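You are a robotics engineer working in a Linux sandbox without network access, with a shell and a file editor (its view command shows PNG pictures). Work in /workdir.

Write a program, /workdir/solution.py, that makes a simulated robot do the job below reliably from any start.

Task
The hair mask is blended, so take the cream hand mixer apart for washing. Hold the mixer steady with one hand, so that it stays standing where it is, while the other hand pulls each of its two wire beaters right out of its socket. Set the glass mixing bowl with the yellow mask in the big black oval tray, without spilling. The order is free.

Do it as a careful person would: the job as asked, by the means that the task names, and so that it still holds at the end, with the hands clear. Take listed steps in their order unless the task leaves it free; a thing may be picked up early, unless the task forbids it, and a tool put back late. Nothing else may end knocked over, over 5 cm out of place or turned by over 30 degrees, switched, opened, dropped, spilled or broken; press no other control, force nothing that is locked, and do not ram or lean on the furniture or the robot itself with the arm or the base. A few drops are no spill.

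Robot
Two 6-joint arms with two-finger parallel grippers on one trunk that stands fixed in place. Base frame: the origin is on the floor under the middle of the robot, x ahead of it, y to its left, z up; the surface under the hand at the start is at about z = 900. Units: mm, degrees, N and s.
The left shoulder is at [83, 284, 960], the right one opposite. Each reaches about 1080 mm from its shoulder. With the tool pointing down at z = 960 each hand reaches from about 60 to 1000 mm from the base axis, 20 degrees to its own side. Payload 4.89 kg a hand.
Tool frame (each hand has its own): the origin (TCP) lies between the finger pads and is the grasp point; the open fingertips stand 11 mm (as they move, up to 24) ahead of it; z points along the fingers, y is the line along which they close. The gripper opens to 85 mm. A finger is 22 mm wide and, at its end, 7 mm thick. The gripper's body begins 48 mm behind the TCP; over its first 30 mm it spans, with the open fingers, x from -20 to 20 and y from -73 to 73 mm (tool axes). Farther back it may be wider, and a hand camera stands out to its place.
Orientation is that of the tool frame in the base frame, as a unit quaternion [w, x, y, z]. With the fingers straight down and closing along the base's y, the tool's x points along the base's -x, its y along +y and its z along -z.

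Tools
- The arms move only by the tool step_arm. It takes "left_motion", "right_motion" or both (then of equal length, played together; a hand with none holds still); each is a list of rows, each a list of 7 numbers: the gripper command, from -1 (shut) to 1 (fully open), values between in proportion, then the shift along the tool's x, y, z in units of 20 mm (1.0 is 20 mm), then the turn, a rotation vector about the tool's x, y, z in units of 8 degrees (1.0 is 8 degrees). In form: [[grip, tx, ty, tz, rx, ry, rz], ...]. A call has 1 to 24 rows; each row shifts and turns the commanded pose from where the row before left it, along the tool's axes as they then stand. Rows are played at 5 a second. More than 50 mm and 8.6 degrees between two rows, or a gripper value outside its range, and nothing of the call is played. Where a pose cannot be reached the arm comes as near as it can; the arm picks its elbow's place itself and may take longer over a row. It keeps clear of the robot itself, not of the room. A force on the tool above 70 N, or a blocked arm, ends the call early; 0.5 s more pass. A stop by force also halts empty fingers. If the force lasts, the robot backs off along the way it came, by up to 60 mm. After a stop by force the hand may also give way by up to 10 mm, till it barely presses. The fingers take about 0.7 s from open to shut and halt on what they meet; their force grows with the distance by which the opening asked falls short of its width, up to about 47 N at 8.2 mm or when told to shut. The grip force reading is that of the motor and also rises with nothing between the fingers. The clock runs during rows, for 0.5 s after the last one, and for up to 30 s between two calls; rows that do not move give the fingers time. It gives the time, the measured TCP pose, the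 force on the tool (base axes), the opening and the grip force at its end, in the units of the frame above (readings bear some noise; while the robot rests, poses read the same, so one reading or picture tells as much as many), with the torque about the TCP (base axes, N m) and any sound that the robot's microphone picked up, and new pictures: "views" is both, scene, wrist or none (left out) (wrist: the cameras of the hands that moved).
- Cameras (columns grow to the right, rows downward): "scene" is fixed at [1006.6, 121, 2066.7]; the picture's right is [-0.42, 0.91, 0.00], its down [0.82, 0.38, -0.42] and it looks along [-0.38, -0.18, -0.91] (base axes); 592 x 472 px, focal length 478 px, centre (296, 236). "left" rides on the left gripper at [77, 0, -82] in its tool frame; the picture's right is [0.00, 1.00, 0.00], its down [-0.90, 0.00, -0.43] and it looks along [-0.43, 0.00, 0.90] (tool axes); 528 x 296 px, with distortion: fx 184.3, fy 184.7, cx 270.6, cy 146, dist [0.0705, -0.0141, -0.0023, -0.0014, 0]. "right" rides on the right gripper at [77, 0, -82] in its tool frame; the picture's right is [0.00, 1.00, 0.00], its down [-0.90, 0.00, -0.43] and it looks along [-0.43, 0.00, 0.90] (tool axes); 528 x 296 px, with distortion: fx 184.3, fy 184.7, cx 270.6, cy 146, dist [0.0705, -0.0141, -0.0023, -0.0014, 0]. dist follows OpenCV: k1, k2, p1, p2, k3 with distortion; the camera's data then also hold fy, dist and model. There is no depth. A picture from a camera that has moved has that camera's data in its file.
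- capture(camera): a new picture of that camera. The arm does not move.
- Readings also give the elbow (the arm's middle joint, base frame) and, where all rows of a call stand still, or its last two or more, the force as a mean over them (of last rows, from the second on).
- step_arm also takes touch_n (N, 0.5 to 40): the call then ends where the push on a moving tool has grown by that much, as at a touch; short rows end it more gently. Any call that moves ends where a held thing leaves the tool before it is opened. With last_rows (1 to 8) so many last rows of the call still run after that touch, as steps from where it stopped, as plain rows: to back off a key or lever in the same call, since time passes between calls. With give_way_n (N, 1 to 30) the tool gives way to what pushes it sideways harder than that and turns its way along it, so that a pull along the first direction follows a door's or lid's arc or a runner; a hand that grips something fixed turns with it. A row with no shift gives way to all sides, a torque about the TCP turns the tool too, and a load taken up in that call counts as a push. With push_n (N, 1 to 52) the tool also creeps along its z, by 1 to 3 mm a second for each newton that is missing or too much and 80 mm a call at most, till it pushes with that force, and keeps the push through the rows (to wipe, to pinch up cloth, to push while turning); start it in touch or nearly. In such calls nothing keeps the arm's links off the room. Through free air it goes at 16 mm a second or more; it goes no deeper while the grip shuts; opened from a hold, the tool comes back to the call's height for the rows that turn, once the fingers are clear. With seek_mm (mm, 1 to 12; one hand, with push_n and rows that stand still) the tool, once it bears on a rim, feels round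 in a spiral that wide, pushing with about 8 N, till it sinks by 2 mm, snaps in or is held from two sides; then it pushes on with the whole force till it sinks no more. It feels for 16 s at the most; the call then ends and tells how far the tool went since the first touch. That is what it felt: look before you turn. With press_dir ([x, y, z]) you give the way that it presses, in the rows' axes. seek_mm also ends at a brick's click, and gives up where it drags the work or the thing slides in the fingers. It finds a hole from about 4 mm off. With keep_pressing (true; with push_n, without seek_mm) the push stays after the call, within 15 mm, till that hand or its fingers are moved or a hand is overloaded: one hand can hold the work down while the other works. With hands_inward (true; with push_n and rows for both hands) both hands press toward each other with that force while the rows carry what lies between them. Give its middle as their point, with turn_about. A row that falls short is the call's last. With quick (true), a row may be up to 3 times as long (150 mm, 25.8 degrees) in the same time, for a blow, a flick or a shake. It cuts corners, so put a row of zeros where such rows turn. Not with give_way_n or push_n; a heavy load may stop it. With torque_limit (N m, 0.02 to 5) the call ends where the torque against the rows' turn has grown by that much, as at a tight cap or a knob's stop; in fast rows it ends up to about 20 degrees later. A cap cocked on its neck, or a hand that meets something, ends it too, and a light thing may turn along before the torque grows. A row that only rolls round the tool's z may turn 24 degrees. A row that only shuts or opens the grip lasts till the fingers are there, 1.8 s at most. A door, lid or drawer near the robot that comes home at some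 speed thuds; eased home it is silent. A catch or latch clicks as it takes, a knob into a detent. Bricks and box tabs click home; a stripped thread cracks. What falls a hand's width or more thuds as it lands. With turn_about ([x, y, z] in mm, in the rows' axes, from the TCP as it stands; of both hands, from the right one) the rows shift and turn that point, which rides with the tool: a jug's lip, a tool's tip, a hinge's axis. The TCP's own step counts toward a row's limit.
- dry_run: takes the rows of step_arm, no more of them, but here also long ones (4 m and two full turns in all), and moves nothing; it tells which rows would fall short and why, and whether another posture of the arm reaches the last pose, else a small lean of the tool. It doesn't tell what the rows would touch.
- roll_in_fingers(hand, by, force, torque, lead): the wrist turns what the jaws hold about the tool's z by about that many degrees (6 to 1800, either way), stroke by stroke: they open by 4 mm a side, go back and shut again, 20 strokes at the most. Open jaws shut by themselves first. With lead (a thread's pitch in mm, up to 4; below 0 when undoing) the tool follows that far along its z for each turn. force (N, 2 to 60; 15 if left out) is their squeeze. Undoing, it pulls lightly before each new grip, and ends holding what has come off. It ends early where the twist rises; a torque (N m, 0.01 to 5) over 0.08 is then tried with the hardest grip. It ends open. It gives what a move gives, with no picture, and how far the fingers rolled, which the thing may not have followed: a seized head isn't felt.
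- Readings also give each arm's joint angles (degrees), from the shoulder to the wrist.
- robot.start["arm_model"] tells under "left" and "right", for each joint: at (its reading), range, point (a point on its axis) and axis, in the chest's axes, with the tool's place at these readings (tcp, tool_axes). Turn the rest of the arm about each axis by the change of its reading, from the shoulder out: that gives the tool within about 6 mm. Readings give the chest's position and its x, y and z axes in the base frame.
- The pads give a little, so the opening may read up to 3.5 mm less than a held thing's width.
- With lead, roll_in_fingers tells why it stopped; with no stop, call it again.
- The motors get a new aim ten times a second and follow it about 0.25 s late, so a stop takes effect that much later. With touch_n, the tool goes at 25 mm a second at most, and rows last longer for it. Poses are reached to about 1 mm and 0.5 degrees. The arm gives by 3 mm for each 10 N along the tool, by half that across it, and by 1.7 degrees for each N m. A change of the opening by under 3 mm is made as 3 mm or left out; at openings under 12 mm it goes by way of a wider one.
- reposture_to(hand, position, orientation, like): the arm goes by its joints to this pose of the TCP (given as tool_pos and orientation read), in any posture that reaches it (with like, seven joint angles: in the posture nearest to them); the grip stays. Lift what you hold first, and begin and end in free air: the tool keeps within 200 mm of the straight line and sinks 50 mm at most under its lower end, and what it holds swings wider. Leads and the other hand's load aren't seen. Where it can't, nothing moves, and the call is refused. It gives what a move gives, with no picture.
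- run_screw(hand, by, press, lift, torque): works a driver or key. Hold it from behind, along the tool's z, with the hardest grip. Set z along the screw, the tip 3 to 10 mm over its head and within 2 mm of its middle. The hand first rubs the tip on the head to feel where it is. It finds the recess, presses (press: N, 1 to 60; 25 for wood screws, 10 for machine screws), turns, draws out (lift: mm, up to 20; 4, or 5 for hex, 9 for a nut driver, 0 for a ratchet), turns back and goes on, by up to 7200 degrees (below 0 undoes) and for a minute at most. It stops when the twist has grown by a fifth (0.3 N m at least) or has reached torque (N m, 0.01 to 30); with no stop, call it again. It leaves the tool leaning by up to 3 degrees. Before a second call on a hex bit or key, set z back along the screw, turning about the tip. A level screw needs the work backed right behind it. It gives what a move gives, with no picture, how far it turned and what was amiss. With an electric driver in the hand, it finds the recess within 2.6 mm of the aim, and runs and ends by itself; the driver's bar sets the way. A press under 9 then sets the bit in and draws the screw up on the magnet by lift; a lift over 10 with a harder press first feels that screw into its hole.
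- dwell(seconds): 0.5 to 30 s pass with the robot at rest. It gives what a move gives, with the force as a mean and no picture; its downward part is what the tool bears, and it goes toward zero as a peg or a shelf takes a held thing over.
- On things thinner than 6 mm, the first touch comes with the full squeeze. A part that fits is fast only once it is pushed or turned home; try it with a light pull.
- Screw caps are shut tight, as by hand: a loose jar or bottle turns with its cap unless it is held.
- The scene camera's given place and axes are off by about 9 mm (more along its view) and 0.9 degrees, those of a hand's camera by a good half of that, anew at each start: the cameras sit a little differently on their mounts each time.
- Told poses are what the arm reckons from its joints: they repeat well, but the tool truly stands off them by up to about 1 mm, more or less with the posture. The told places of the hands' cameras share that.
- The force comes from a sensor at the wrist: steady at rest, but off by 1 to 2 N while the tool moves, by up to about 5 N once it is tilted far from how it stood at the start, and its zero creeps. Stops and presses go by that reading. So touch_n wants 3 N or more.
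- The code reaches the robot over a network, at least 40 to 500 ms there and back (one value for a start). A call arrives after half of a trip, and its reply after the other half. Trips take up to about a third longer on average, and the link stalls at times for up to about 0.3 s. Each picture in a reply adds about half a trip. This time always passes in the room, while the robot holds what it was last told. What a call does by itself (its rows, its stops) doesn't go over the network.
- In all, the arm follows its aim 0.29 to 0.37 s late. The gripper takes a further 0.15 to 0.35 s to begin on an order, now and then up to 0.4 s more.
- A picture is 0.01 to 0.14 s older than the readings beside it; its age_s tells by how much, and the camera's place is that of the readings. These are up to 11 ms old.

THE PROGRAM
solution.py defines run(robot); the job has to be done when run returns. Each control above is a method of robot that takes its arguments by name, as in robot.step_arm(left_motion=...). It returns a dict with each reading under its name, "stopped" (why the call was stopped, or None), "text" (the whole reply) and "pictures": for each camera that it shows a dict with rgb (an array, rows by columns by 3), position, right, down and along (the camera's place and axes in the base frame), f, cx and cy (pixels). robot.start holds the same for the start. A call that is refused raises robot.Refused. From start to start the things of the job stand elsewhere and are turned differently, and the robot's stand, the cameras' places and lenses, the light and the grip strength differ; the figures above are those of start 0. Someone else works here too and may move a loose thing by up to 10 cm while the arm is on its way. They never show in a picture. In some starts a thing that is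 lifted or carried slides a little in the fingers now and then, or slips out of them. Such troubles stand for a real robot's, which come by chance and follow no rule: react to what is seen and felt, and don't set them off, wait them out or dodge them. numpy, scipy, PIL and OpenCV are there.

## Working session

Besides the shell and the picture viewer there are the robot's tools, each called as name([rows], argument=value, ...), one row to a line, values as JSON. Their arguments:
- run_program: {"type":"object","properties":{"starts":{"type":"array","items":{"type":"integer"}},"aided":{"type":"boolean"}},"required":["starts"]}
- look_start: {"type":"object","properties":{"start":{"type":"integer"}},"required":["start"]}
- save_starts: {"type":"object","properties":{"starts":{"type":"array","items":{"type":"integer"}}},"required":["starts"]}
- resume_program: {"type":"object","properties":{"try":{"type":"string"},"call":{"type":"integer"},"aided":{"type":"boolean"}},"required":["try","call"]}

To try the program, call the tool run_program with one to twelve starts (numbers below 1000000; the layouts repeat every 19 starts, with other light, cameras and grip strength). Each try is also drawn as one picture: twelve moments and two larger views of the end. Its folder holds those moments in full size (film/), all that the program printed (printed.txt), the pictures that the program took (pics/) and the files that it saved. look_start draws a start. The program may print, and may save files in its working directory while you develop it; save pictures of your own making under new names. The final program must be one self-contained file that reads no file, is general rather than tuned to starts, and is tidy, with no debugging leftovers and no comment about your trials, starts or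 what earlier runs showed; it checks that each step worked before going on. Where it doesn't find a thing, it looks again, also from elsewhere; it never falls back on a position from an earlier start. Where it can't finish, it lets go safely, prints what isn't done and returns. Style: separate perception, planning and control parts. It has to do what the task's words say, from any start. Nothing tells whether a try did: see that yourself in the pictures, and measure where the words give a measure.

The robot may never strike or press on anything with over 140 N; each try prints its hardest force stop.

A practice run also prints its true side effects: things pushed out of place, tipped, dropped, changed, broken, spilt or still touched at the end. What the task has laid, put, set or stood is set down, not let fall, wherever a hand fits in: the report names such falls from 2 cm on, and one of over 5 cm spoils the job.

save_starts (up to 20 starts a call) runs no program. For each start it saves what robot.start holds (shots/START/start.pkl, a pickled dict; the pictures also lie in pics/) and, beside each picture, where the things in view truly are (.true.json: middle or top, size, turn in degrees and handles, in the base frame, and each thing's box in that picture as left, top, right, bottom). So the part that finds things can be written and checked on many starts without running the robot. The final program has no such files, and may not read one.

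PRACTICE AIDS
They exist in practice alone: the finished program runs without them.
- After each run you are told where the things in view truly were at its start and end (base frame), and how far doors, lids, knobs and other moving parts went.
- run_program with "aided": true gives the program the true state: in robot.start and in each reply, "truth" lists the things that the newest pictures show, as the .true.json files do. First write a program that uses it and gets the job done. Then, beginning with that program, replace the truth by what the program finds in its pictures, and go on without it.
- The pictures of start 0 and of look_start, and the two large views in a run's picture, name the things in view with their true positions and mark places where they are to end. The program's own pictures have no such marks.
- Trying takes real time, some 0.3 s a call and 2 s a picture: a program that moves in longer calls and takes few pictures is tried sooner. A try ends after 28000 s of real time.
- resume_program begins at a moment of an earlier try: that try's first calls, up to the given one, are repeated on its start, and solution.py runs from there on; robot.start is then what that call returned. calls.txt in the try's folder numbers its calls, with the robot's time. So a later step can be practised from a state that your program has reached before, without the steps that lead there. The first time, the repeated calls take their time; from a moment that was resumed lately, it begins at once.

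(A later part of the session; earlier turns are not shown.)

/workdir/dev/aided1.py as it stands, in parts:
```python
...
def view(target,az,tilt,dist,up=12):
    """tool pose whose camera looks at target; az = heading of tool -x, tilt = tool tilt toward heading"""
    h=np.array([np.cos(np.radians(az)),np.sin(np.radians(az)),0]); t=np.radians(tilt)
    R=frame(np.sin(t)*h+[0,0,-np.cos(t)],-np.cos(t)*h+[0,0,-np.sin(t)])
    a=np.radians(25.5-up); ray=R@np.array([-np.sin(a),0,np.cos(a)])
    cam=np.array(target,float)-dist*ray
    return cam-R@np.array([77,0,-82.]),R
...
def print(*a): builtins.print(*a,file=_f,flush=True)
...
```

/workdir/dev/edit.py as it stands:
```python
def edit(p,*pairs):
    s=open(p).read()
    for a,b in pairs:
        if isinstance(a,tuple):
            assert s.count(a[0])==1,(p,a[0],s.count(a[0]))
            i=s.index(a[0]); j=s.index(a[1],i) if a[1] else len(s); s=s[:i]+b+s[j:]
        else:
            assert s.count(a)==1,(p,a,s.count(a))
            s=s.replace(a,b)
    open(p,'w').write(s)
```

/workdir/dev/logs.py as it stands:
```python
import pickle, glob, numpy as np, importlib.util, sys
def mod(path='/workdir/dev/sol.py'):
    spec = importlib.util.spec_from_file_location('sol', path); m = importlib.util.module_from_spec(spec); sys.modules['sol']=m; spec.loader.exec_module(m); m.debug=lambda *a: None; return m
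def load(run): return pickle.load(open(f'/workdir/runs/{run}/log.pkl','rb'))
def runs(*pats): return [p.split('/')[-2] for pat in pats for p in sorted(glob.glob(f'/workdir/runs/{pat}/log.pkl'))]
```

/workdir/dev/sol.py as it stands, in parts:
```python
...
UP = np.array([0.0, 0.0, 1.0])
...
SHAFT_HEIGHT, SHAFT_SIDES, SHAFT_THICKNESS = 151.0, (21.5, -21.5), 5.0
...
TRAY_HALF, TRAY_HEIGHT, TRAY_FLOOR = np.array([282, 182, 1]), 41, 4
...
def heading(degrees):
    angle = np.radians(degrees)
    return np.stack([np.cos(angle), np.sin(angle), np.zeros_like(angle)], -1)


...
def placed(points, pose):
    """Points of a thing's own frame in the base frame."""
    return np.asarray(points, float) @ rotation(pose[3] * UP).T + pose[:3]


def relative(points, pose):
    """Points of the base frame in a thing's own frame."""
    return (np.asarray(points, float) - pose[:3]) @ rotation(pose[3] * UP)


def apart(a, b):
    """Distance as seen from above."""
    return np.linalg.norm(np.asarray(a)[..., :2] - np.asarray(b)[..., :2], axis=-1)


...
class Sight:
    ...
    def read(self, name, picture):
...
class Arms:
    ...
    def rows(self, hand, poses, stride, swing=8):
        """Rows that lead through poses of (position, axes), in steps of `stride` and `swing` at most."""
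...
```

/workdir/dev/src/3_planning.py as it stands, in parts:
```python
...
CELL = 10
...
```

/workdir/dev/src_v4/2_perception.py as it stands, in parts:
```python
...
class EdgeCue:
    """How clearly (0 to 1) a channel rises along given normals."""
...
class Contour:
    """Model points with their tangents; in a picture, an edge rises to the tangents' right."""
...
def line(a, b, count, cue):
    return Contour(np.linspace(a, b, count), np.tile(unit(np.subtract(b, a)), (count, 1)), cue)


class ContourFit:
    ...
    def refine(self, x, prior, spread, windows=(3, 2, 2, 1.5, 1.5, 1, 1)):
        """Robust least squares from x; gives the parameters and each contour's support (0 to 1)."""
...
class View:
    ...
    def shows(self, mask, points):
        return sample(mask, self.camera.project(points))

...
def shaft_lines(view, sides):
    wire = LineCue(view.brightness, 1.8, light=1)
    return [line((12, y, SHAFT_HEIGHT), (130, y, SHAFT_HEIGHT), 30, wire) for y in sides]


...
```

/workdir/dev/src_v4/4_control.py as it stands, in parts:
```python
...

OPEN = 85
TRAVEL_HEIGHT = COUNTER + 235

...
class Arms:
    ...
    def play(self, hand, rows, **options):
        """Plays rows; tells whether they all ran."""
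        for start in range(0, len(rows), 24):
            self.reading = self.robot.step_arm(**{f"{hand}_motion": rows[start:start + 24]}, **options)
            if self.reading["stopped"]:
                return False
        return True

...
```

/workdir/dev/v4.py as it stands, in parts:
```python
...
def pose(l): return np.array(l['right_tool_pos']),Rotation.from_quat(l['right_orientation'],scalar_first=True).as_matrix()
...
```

```bash
cd /workdir/dev && cat > t11.py <<'E'
from logs import *
import sys
from scipy.spatial.transform import Rotation
np.set_printoptions(precision=1, suppress=True, linewidth=200)
for r in sorted(runs(*sys.argv[1:])):
    L=load(r); ref=None; lines=[]; big=False
    for i,(n,k,rep) in enumerate(L):
        if n=='step_arm':
            last=rep; rows=len(k.get('right_motion',[]))
            if rep['right_width']>10: ref=None
        if n=='capture' and k['camera']=='right' and last['right_width']<10:
            tb=[t for t in rep.get('truth',[]) if 'mixing bowl' in t['name']]
            if not tb: continue
            ax=Rotation.from_quat(np.roll(last['right_orientation'],-1)).as_matrix(); p=np.array(last['right_tool_pos'])
            loc=(np.array(tb[0]['centre'])-p)@ax
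            if ref is None: ref=loc; lines.append('   new grip '+str(loc)+' F '+str(last['right_gripper_force'])); prev=loc; continue
            d=loc-prev; prev=loc
            big|=np.linalg.norm(loc-ref)>7
            lines.append(f"   #{i} rows {rows} d {d} total {loc-ref} bottom {tb[0]['centre'][2]-937:.1f} F {np.array(last['right_ft_force'])} w {last['right_width']} gf {last['right_gripper_force']}")
    if big: print(r); print('\n'.join(lines))
E
python t11.py 011_start40 016_start41 015_start5008 010_start32 015_start5001 017_start41 | cut -c1-170; python - <<'E'
import sys; sys.path.insert(0,'/workdir/dev')
from logs import *
L=load('011_start40')
print([t for n,k,R in L[66:70] for t in R.get('truth',[]) if 'bowl' in t['name']][-1])
E
```

```text
010_start32
   new grip [-3.6 65.5 53.7] F 36.8
   #67 rows 3 d [ 0.4 -0.8 -0.4] total [ 0.4 -0.8 -0.4] bottom 20.0 F [ 0.2 -0.9 -4.4] w 4.1 gf 36.3
   #69 rows 9 d [-1.7  1.1 20.3] total [-1.3  0.4 19.8] bottom 3.0 F [ 1.1 -0.6  3.8] w 4.1 gf 36.6
   new grip [-3.4 63.6 53.9] F 36.5
   #90 rows 3 d [ 0.3  0.5 -0.1] total [ 0.3  0.5 -0.1] bottom 18.0 F [ 0.  -0.3 -4.3] w 3.3 gf 35.9
   #92 rows 9 d [-0.4  0.6  0. ] total [-0.   1.1 -0. ] bottom 18.0 F [ 0.2 -0.1 -4.6] w 3.3 gf 36.0
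   #94 rows 9 d [ 0.5 -0.3 -0.1] total [ 0.4  0.8 -0.1] bottom 19.0 F [ 0.1  0.  -4.2] w 3.3 gf 36.3
   #96 rows 6 d [ 0.5 -0.5  0. ] total [ 0.9  0.3 -0.1] bottom 19.0 F [-0.1 -0.1 -4. ] w 3.3 gf 35.7
   #99 rows 17 d [-0.1  0.4 -0.8] total [ 0.8  0.6 -0.9] bottom 23.0 F [-0.1 -0.2 -3.9] w 3.3 gf 36.3
   #101 rows 7 d [ 0.3 -1.1 -0.3] total [ 1.1 -0.5 -1.2] bottom 23.0 F [ 0.1 -0.1 -4.1] w 3.3 gf 36.0
011_start40
   new grip [ 1.6 63.8 53.4] F 44.9
   #67 rows 3 d [-0.6  0.2 -0. ] total [-0.6  0.2 -0. ] bottom 19.0 F [-0.7 -0.3 -4.2] w 4.1 gf 44.9
   #69 rows 9 d [ 3.   1.3 20. ] total [ 2.4  1.5 20. ] bottom 3.0 F [0.5 0.6 2.9] w 4.1 gf 45.1
   new grip [-0.5 64.2 53.1] F 44.0
   #91 rows 3 d [0.1 0.4 0.7] total [0.1 0.4 0.7] bottom 19.0 F [-0.1 -0.5 -4.1] w 2.7 gf 43.8
   #93 rows 9 d [ 0.  -0.1  4.2] total [0.2 0.3 4.9] bottom 14.0 F [-0.3  0.1 -3.9] w 2.7 gf 43.5
   #95 rows 9 d [ 0.6 -0.1  6.1] total [ 0.8  0.2 11. ] bottom 15.0 F [-0.4  0.  -4.1] w 3.2 gf 43.2
   new grip [-0.6 65.  52.7] F 43.1
   #116 rows 3 d [ 0.2 -0.4 -0.2] total [ 0.2 -0.4 -0.2] bottom 22.0 F [ 0.  -0.1 -4.1] w 3.2 gf 43.2
   #118 rows 6 d [ 0.5 -0.6  0. ] total [ 0.7 -1.  -0.1] bottom 20.0 F [-0.3  0.4 -4.5] w 3.2 gf 43.7
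   #121 rows 18 d [-0.5 -0.5  0.5] total [ 0.2 -1.5  0.4] bottom 22.0 F [-0.6 -0.2 -4.3] w 3.2 gf 43.8
   #123 rows 6 d [-0.   0.4 -0.7] total [ 0.2 -1.1 -0.2] bottom 25.0 F [-0.4  0.7 -4.3] w 3.2 gf 44.1
015_start5001
   new grip [ 1.9 63.7 53.8] F 36.3
   #89 rows 3 d [ 0.  -0.4  0.8] total [ 0.  -0.4  0.8] bottom 19.0 F [ 0.3  1.  -5.6] w 3.2 gf 37.3
   #91 rows 9 d [-0.2  0.7 -0.1] total [-0.1  0.2  0.6] bottom 17.0 F [ 0.9  0.7 -5.5] w 3.2 gf 36.9
   #93 rows 9 d [-1.4  0.1  5.8] total [-1.6  0.4  6.4] bottom 13.0 F [ 0.4  0.6 -5.7] w 3.2 gf 37.0
   #95 rows 9 d [ 0.3 -1.   7.1] total [-1.3 -0.7 13.5] bottom 11.0 F [ 0.1  0.8 -6.2] w 3.2 gf 37.2
   new grip [ 2.9 64.  54.2] F 37.0
   #116 rows 3 d [ 0.  -0.4  0.7] total [ 0.  -0.4  0.7] bottom 19.0 F [ 1.1  0.9 -5.6] w 3.6 gf 37.6
   #118 rows 4 d [-0.1 -0.8 -0.6] total [-0.  -1.1  0.1] bottom 19.0 F [ 1.4  1.3 -5.4] w 3.6 gf 37.0
   #121 rows 17 d [ 0.8  0.6 18.9] total [ 0.7 -0.5 19. ] bottom 6.0 F [ 0.8  0.4 -1.4] w 3.2 gf 37.1
   new grip [-1.4 64.3 52.6] F 37.3
   #142 rows 3 d [ 0.3 -0.4 -0.4] total [ 0.3 -0.4 -0.4] bottom 24.0 F [ 0.8  0.7 -5.5] w 3.2 gf 36.8
   #144 rows 8 d [-0.7 -0.2 -0.6] total [-0.4 -0.6 -0.9] bottom 26.0 F [ 0.   0.6 -6.3] w 3.2 gf 37.2
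015_start5008
   new grip [ 1.6 64.3 53.1] F 40.7
   #69 rows 3 d [ 0.2  0.3 -0.2] total [ 0.2  0.3 -0.2] bottom 20.0 F [-0.9 -1.9 -3.2] w 3.2 gf 40.9
   #71 rows 9 d [-4.3  0.4 20.2] total [-4.1  0.7 20.1] bottom 2.0 F [ 0.2 -1.1  3.9] w 3.2 gf 40.7
   new grip [ 1.6 64.4 52.7] F 40.6
   #92 rows 3 d [-0.5  0.  -0.7] total [-0.5  0.  -0.7] bottom 21.0 F [-0.6 -1.8 -3.2] w 3.2 gf 40.8
   #94 rows 9 d [ 0.2 -0.3  1.1] total [-0.2 -0.2  0.4] bottom 20.0 F [-0.9 -1.  -3.4] w 3.2 gf 41.0
   #96 rows 9 d [0.1 0.2 7.1] total [-0.2 -0.1  7.5] bottom 15.0 F [-0.3 -1.1 -3.4] w 3.2 gf 40.8
   #99 rows 17 d [-0.6 -0.4  7.8] total [-0.7 -0.5 15.3] bottom 18.0 F [-0.8 -1.2 -3.3] w 3.2 gf 41.2
   new grip [ 2.8 64.2 50.5] F 40.6
   #120 rows 3 d [-0.3  0.6  0.3] total [-0.3  0.6  0.3] bottom 27.0 F [-2.2 -1.8 -4.8] w 3.2 gf 40.7
   #122 rows 8 d [-1.2 -1.2 19.1] total [-1.5 -0.6 19.4] bottom 7.0 F [-2.2 -1.9 -0.3] w 3.2 gf 41.2
016_start41
   new grip [ 2.4 64.1 53.3] F 47.2
   #70 rows 3 d [-0.4  0.1  0.2] total [-0.4  0.1  0.2] bottom 20.0 F [-0.5 -0.2 -4.4] w 3.6 gf 47.2
   #72 rows 9 d [-1.5 -0.4  9.8] total [-1.9 -0.3 10. ] bottom 10.0 F [-0.4 -0.4 -4.6] w 3.2 gf 46.5
   new grip [ 0.1 63.9 52.5] F 46.8
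   #94 rows 3 d [0.6 0.7 2.5] total [0.6 0.7 2.5] bottom 19.0 F [-0.1 -0.9 -4.6] w 3.2 gf 46.4
   #96 rows 9 d [-0.1 -0.8  0. ] total [ 0.5 -0.1  2.5] bottom 18.0 F [-0.8  0.2 -4.4] w 3.2 gf 46.5
   #98 rows 9 d [0.5 0.1 0.5] total [1.  0.1 2.9] bottom 18.0 F [-0.5  0.  -4.5] w 3.2 gf 46.4
   #100 rows 8 d [-0.5 -0.2 10.4] total [ 0.4 -0.1 13.4] bottom 12.0 F [-0.3 -0.3 -4.9] w 3.2 gf 47.2
   new grip [ 0.8 63.8 52.9] F 46.9
   #121 rows 3 d [0.  0.  0.4] total [0.  0.  0.4] bottom 20.0 F [-0.5 -0.6 -4.5] w 3.2 gf 46.7
   #124 rows 17 d [ 0.1  0.  -0. ] total [0.2 0.1 0.4] bottom 24.0 F [-0.8 -0.5 -4.2] w 3.2 gf 46.1
   #126 rows 6 d [ 0.5  0.1 -0.7] total [ 0.6  0.2 -0.3] bottom 25.0 F [-0.8 -0.3 -4.4] w 3.2 gf 46.1
{'name': 'glass mixing bowl', 'centre': [438.0, 327.0, 940.0], 'size': [169.0, 166.0, 75.0], 'yaw': -91.0, 'tilt': 4, 'foot_top_z': [895.0, 984.0]}
```

```bash
cd /workdir/dev && tail -12 src/4_control.py | cat -A | cut -c1-170; grep -n -B1 -A2 "fall short" /workdir/runs/017_start41/dbg.txt | cut -c1-220; grep -n "fall short" src_v*/4_control.py; python - <<'E'
from logs import *
L=load('017_start41')
for n,k,R in L:
    if n=='dry_run': print(type(R), list(R.keys()), repr(R['text'][:300]))
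E
grep -c "fall short" /workdir/runs/01[5678]_*/dbg.txt | grep -v ":0"
```

```text
    def park(self, hand):$
        if np.linalg.norm(self.position(hand) - PARKED_HAND[hand]) > 20:$
            self.travel(hand, PARKED_HAND[hand], NEUTRAL)$
$
    def reaches(self, hand, poses):$
        """Whether the hand could come down to the poses and follow them, with reach to spare."""$
        above = drawn_back(*poses[0]), poses[0][1]$
        first, *others = [(position + 15 * unit(position - ARM_BASE[hand]), axes)$
                          for position, axes in (above, *poses)]$
        rows = self.rows(hand, self.way_to(hand, *first) + others, 400, 60)$
        return f"{hand} hand would fall short" not in self.robot.dry_run(**{f"{hand}_motion": rows[:24]})$
$
89-      cal 0.75 [ 1.2 -5.  -5.3  0.1  0.1 -0.1]
90:   #57 dry_run right hand would fall short: row 2, 3 (row 2: joint 3 at its end (1 is at the shoulder); short by 23
91-   #58 dry_run every row is in reach
92-choose_carry (('right', 1, np.float64(190.0)), [([662, 338, 915, 190], 915), ([513, 353, 915, 190], 915), ([420, 219, 915, 210], 915), ([445, 53, 915, 210], 915), ([510, -45, 915, 210], 915), ([727, -273, 919, 210], 9
src_v1/4_control.py:118:        return f"{hand} hand would fall short" not in reply
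src_v2/4_control.py:130:        return f"{hand} hand would fall short" not in reply
src_v3/4_control.py:132:        return f"{hand} hand would fall short" not in reply
src_v4/4_control.py:126:        return f"{hand} hand would fall short" not in self.robot.dry_run(**{f"{hand}_motion": rows[:24]})
<class 'dict'> ['stopped', 'text', 'every row is in reach', 'truth', 'pictures'] 'every row is in reach'
<class 'dict'> ['stopped', 'text', 'every row is in reach', 'truth', 'pictures'] 'every row is in reach'
<class 'dict'> ['stopped', 'text', 'right hand would fall short', 'truth', 'pictures'] 'right hand would fall short: row 2, 3 (row 2: joint 3 at its end (1 is at the shoulder); short by 23.0 mm and 5.0 degrees; another posture of the arm reaches the last pose)'
<class 'dict'> ['stopped', 'text', 'every row is in reach', 'truth', 'pictures'] 'every row is in reach'
/workdir/runs/015_start5004/dbg.txt:1
/workdir/runs/015_start5005/dbg.txt:2
/workdir/runs/016_start41/dbg.txt:2
/workdir/runs/016_start5004/dbg.txt:2
/workdir/runs/016_start5005/dbg.txt:1
/workdir/runs/017_start41/dbg.txt:1
```

```bash
cd /workdir/dev && python - <<'E'
from edit import edit
edit('src/4_control.py',
("""        return f"{hand} hand would fall short" not in self.robot.dry_run(**{f"{hand}_motion": rows[:24]})
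""","""        return "would fall short" not in self.robot.dry_run(**{f"{hand}_motion": rows[:24]})["text"]
"""))
E
./build.sh; awk 'length>100{print FILENAME":"FNR": "length": "$0}' src/*.py; python - <<'E'
import ast,re,collections
src=open('/workdir/dev/sol.py').read(); t=ast.parse(src)
defs=[]
for n in ast.walk(t):
    if isinstance(n,(ast.FunctionDef,ast.ClassDef)): defs.append(n.name)
for n in t.body:
    if isinstance(n,ast.Assign):
        for x in ast.walk(n.targets[0]):
            if isinstance(x,ast.Name): defs.append(x.id)
print('unused',[d for d in defs if len(re.findall(r'\b'+d+r'\b',src))<2])
for f in ast.walk(t):
    if isinstance(f,ast.FunctionDef):
        st={x.id for x in ast.walk(f) if isinstance(x,ast.Name) and isinstance(x.ctx,ast.Store)}|{a.arg for a in f.args.args}
        ld={x.id for x in ast.walk(f) if isinstance(x,ast.Name) and isinstance(x.ctx,ast.Load)}
        u=st-ld-{'_','self'}
        if u: print(f.name,u)
E
```

```text
src/2_perception.py:234: 102:                 scores = scores * view.shows(mask, places[:, None] + (points - anchor) @ turn).mean(1)
src/2_perception.py:242: 105:     ties = (found[:, 4] > 0.93 * best[4]) & (apart(found, best) < 40) & (abs(found[:, 3] - best[3]) < 25)
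src/2_perception.py:283: 101:     """The mixer's pose near a guess, from its outline and the shafts on the given sides, or None."""
src/2_perception.py:293: 102:     _, support = view.fit(shaft_lines(view, SHAFT_SIDES)).refine(mixer, mixer, (1, 1, 1, 0.3), (1, 1))
src/2_perception.py:334: 102:     """How far a held bowl has slid along the fingers since the reference patch; inf if it is gone."""
src/2_perception.py:343: 105:     fit = view.fit([line((-15, 0, 4), (70, 0, 13), 30, wire), line((80, 0, 14), (140, 0, 20), 20, wire)])
src/2_perception.py:359: 101:     fit = view.fit([Contour(oval + (TRAY_HEIGHT - 5) * UP, tangents, EdgeCue(counter - black, 0.3))])
src/3_planning.py:129: 103:         """Signed distance to what stands that high; very low down, to all that is not bare counter."""
src/3_planning.py:133: 105:                 taken = ndimage.binary_opening(taken & (self.from_edge > height + CELL), np.ones((2, 2)))
src/3_planning.py:202: 102:     """For each first column, the cheapest way down the rows by neighbouring columns, and its cost."""
src/4_control.py:46: 105:         """Rows that lead through poses of (position, axes), in steps of `stride` and `swing` at most."""
src/4_control.py:61: 103:             self.reading = self.robot.step_arm(**{f"{hand}_motion": rows[start:start + 24]}, **options)
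src/4_control.py:108: 106:         """Takes the empty hand over everything on the counter, and opens it; tells whether it arrived."""
src/5_job.py:137: 101:         side = min(self.mixer.seated, key=lambda y: apart(placed((0, y, 0), self.mixer.pose), place))
src/5_job.py:288: 105:             if apart(pose, self.mixer.pose) > 45 or heading(pose[3]) @ heading(self.mixer.pose[3]) < 0.9:
unused ['run']
```

```bash
cd /workdir/dev && python - <<'E'
from edit import edit
edit('src/2_perception.py',
("""                scores = scores * view.shows(mask, places[:, None] + (points - anchor) @ turn).mean(1)
""","""                spots = places[:, None] + (points - anchor) @ turn
                scores = scores * view.shows(mask, spots).mean(1)
"""),
("""    ties = (found[:, 4] > 0.93 * best[4]) & (apart(found, best) < 40) & (abs(found[:, 3] - best[3]) < 25)
    return found[ties, :4].mean(0)
""","""    near = (apart(found, best) < 40) & (abs(found[:, 3] - best[3]) < 25)
    return found[near & (found[:, 4] > 0.93 * best[4]), :4].mean(0)
"""),
("""The mixer's pose near a guess, from its outline and the shafts on the given sides, or None.""",
 """The mixer's pose near a guess, from its outline and the shafts on these sides, or None."""),
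("""    _, support = view.fit(shaft_lines(view, SHAFT_SIDES)).refine(mixer, mixer, (1, 1, 1, 0.3), (1, 1))
""","""    fit = view.fit(shaft_lines(view, SHAFT_SIDES))
    _, support = fit.refine(mixer, mixer, (1, 1, 1, 0.3), windows=(1, 1))
"""),
("""How far a held bowl has slid along the fingers since the reference patch; inf if it is gone.""",
 """How far a held bowl has slid along the fingers since the reference; inf if it is gone."""),
("""    fit = view.fit([line((-15, 0, 4), (70, 0, 13), 30, wire), line((80, 0, 14), (140, 0, 20), 20, wire)])
""","""    fit = view.fit([line((-15, 0, 4), (70, 0, 13), 30, wire),
                    line((80, 0, 14), (140, 0, 20), 20, wire)])
"""),
("""    fit = view.fit([Contour(oval + (TRAY_HEIGHT - 5) * UP, tangents, EdgeCue(counter - black, 0.3))])
""","""    outline = Contour(oval + (TRAY_HEIGHT - 5) * UP, tangents, EdgeCue(counter - black, 0.3))
    fit = view.fit([outline])
"""))
edit('src/3_planning.py',
("""Signed distance to what stands that high; very low down, to all that is not bare counter.""",
 """Signed distance to what stands that high; very low down, to all but bare counter."""),
("""                taken = ndimage.binary_opening(taken & (self.from_edge > height + CELL), np.ones((2, 2)))
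""","""                over_counter = self.from_edge > height + CELL
                taken = ndimage.binary_opening(taken & over_counter, np.ones((2, 2)))
"""),
("""For each first column, the cheapest way down the rows by neighbouring columns, and its cost.""",
 """From each column, the cheapest way down the rows by neighbouring columns, and its cost."""))
edit('src/4_control.py',
("""Rows that lead through poses of (position, axes), in steps of `stride` and `swing` at most.""",
 """Rows through poses of (position, axes), in steps of `stride` and `swing` at most."""),
("""            self.reading = self.robot.step_arm(**{f"{hand}_motion": rows[start:start + 24]}, **options)
""","""            motion = {f"{hand}_motion": rows[start:start + MAX_ROWS]}
            self.reading = self.robot.step_arm(**motion, **options)
"""),
("range(0, len(rows), 24)","range(0, len(rows), MAX_ROWS)"),
("OPEN = 85\n","OPEN, MAX_ROWS = 85, 24\n"),
("""        return "would fall short" not in self.robot.dry_run(**{f"{hand}_motion": rows[:24]})["text"]
""","""        reply = self.robot.dry_run(**{f"{hand}_motion": rows[:MAX_ROWS]})
        return "would fall short" not in reply["text"]
"""),
("""Takes the empty hand over everything on the counter, and opens it; tells whether it arrived.""",
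 """Takes the empty hand high over the counter and opens it; tells whether it arrived."""))
edit('src/5_job.py',
("""        side = min(self.mixer.seated, key=lambda y: apart(placed((0, y, 0), self.mixer.pose), place))
""","""        place_side = relative(place[:3], self.mixer.pose)[1]
        side = min(self.mixer.seated, key=lambda y: abs(y - place_side))
"""),
("""            if apart(pose, self.mixer.pose) > 45 or heading(pose[3]) @ heading(self.mixer.pose[3]) < 0.9:
""","""            turned = heading(pose[3]) @ heading(self.mixer.pose[3]) < 0.9
            if turned or apart(pose, self.mixer.pose) > 45:
"""))
E
./build.sh; awk 'length>100{print FILENAME":"FNR": "length": "$0}' src/*.py; python -c "import sol"; cat t8.py | head -40
```

```text
from logs import *
import json,time,os
from multiprocessing import Pool
np.set_printoptions(precision=1, suppress=True, linewidth=220)
S=mod()
def one(n):
    st=pickle.load(open(f'/workdir/shots/{n}/start.pkl','rb'))
    T={}
    for c in ('scene','left','right'):
        j=json.load(open(f'/workdir/shots/{n}/pics/000_{c}.true.json'))
        for t in (j if isinstance(j,list) else j.get('things',j.get('truth',[]))): T[t['name']]=t
    sup=[]; ref=S.ContourFit.refine
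    def r(self,*a,**k):
        o=ref(self,*a,**k); sup.append(o[1].mean()); return o
    S.ContourFit.refine=r
    out=f'{n}'
    t0=time.process_time()
    for h in ('left','right'):
        e=S.Eye(); sup.clear(); e.calibrate(st['pictures'][h]); ss=sorted(set(np.round(sup,2)))
        out+=f' {h[0]} {ss[-1]:.2f}/{ss[-2] if len(ss)>1 else 0:.2f} {e.mount[:3]}'
    dt=time.process_time()-t0
    class R: start=st
    sight=S.Sight(R,lambda h:85); v=sight.read('scene',st['pictures']['scene'])
    m,b=S.spot_mixer(v),S.spot_bowl(v); sup.clear(); t=S.find_tray(v)
    c=lambda k: np.array(T[k].get('centre',T[k].get('top')))[:2]
    sock=(c('left beater')+c('right beater'))/2-(0,62)
    out+=f" | mixer {None if m is None else np.append(m[:2]-sock,m[3]-90)} bowl {None if b is None else b[:2]-c('glass mixing bowl')} tray {None if t is None else t[:2]-c('black tray')} {max(sup) if sup else 0:.2f} t {dt:.1f}"
    S.ContourFit.refine=ref
    return out
if __name__=='__main__':
    with Pool(4) as p:
        for o in p.imap(one,sorted(int(x) for x in os.listdir('/workdir/shots') if int(x)>=5000)): print(o)
```

```bash
cd /workdir && cp dev/sol.py solution.py && grep -nE "open\(|pickle|truth|debug|imwrite|sleep|print\(" solution.py; md5sum solution.py; wc -l solution.py
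```

```text
1067:            print("A beater slipped out of the fingers after it had come out of its socket.")
1186:            print(f"Not done: {name} ({reason}).")
008a1ccf7b68460f2a636520ee030074  solution.py
1187 solution.py
```

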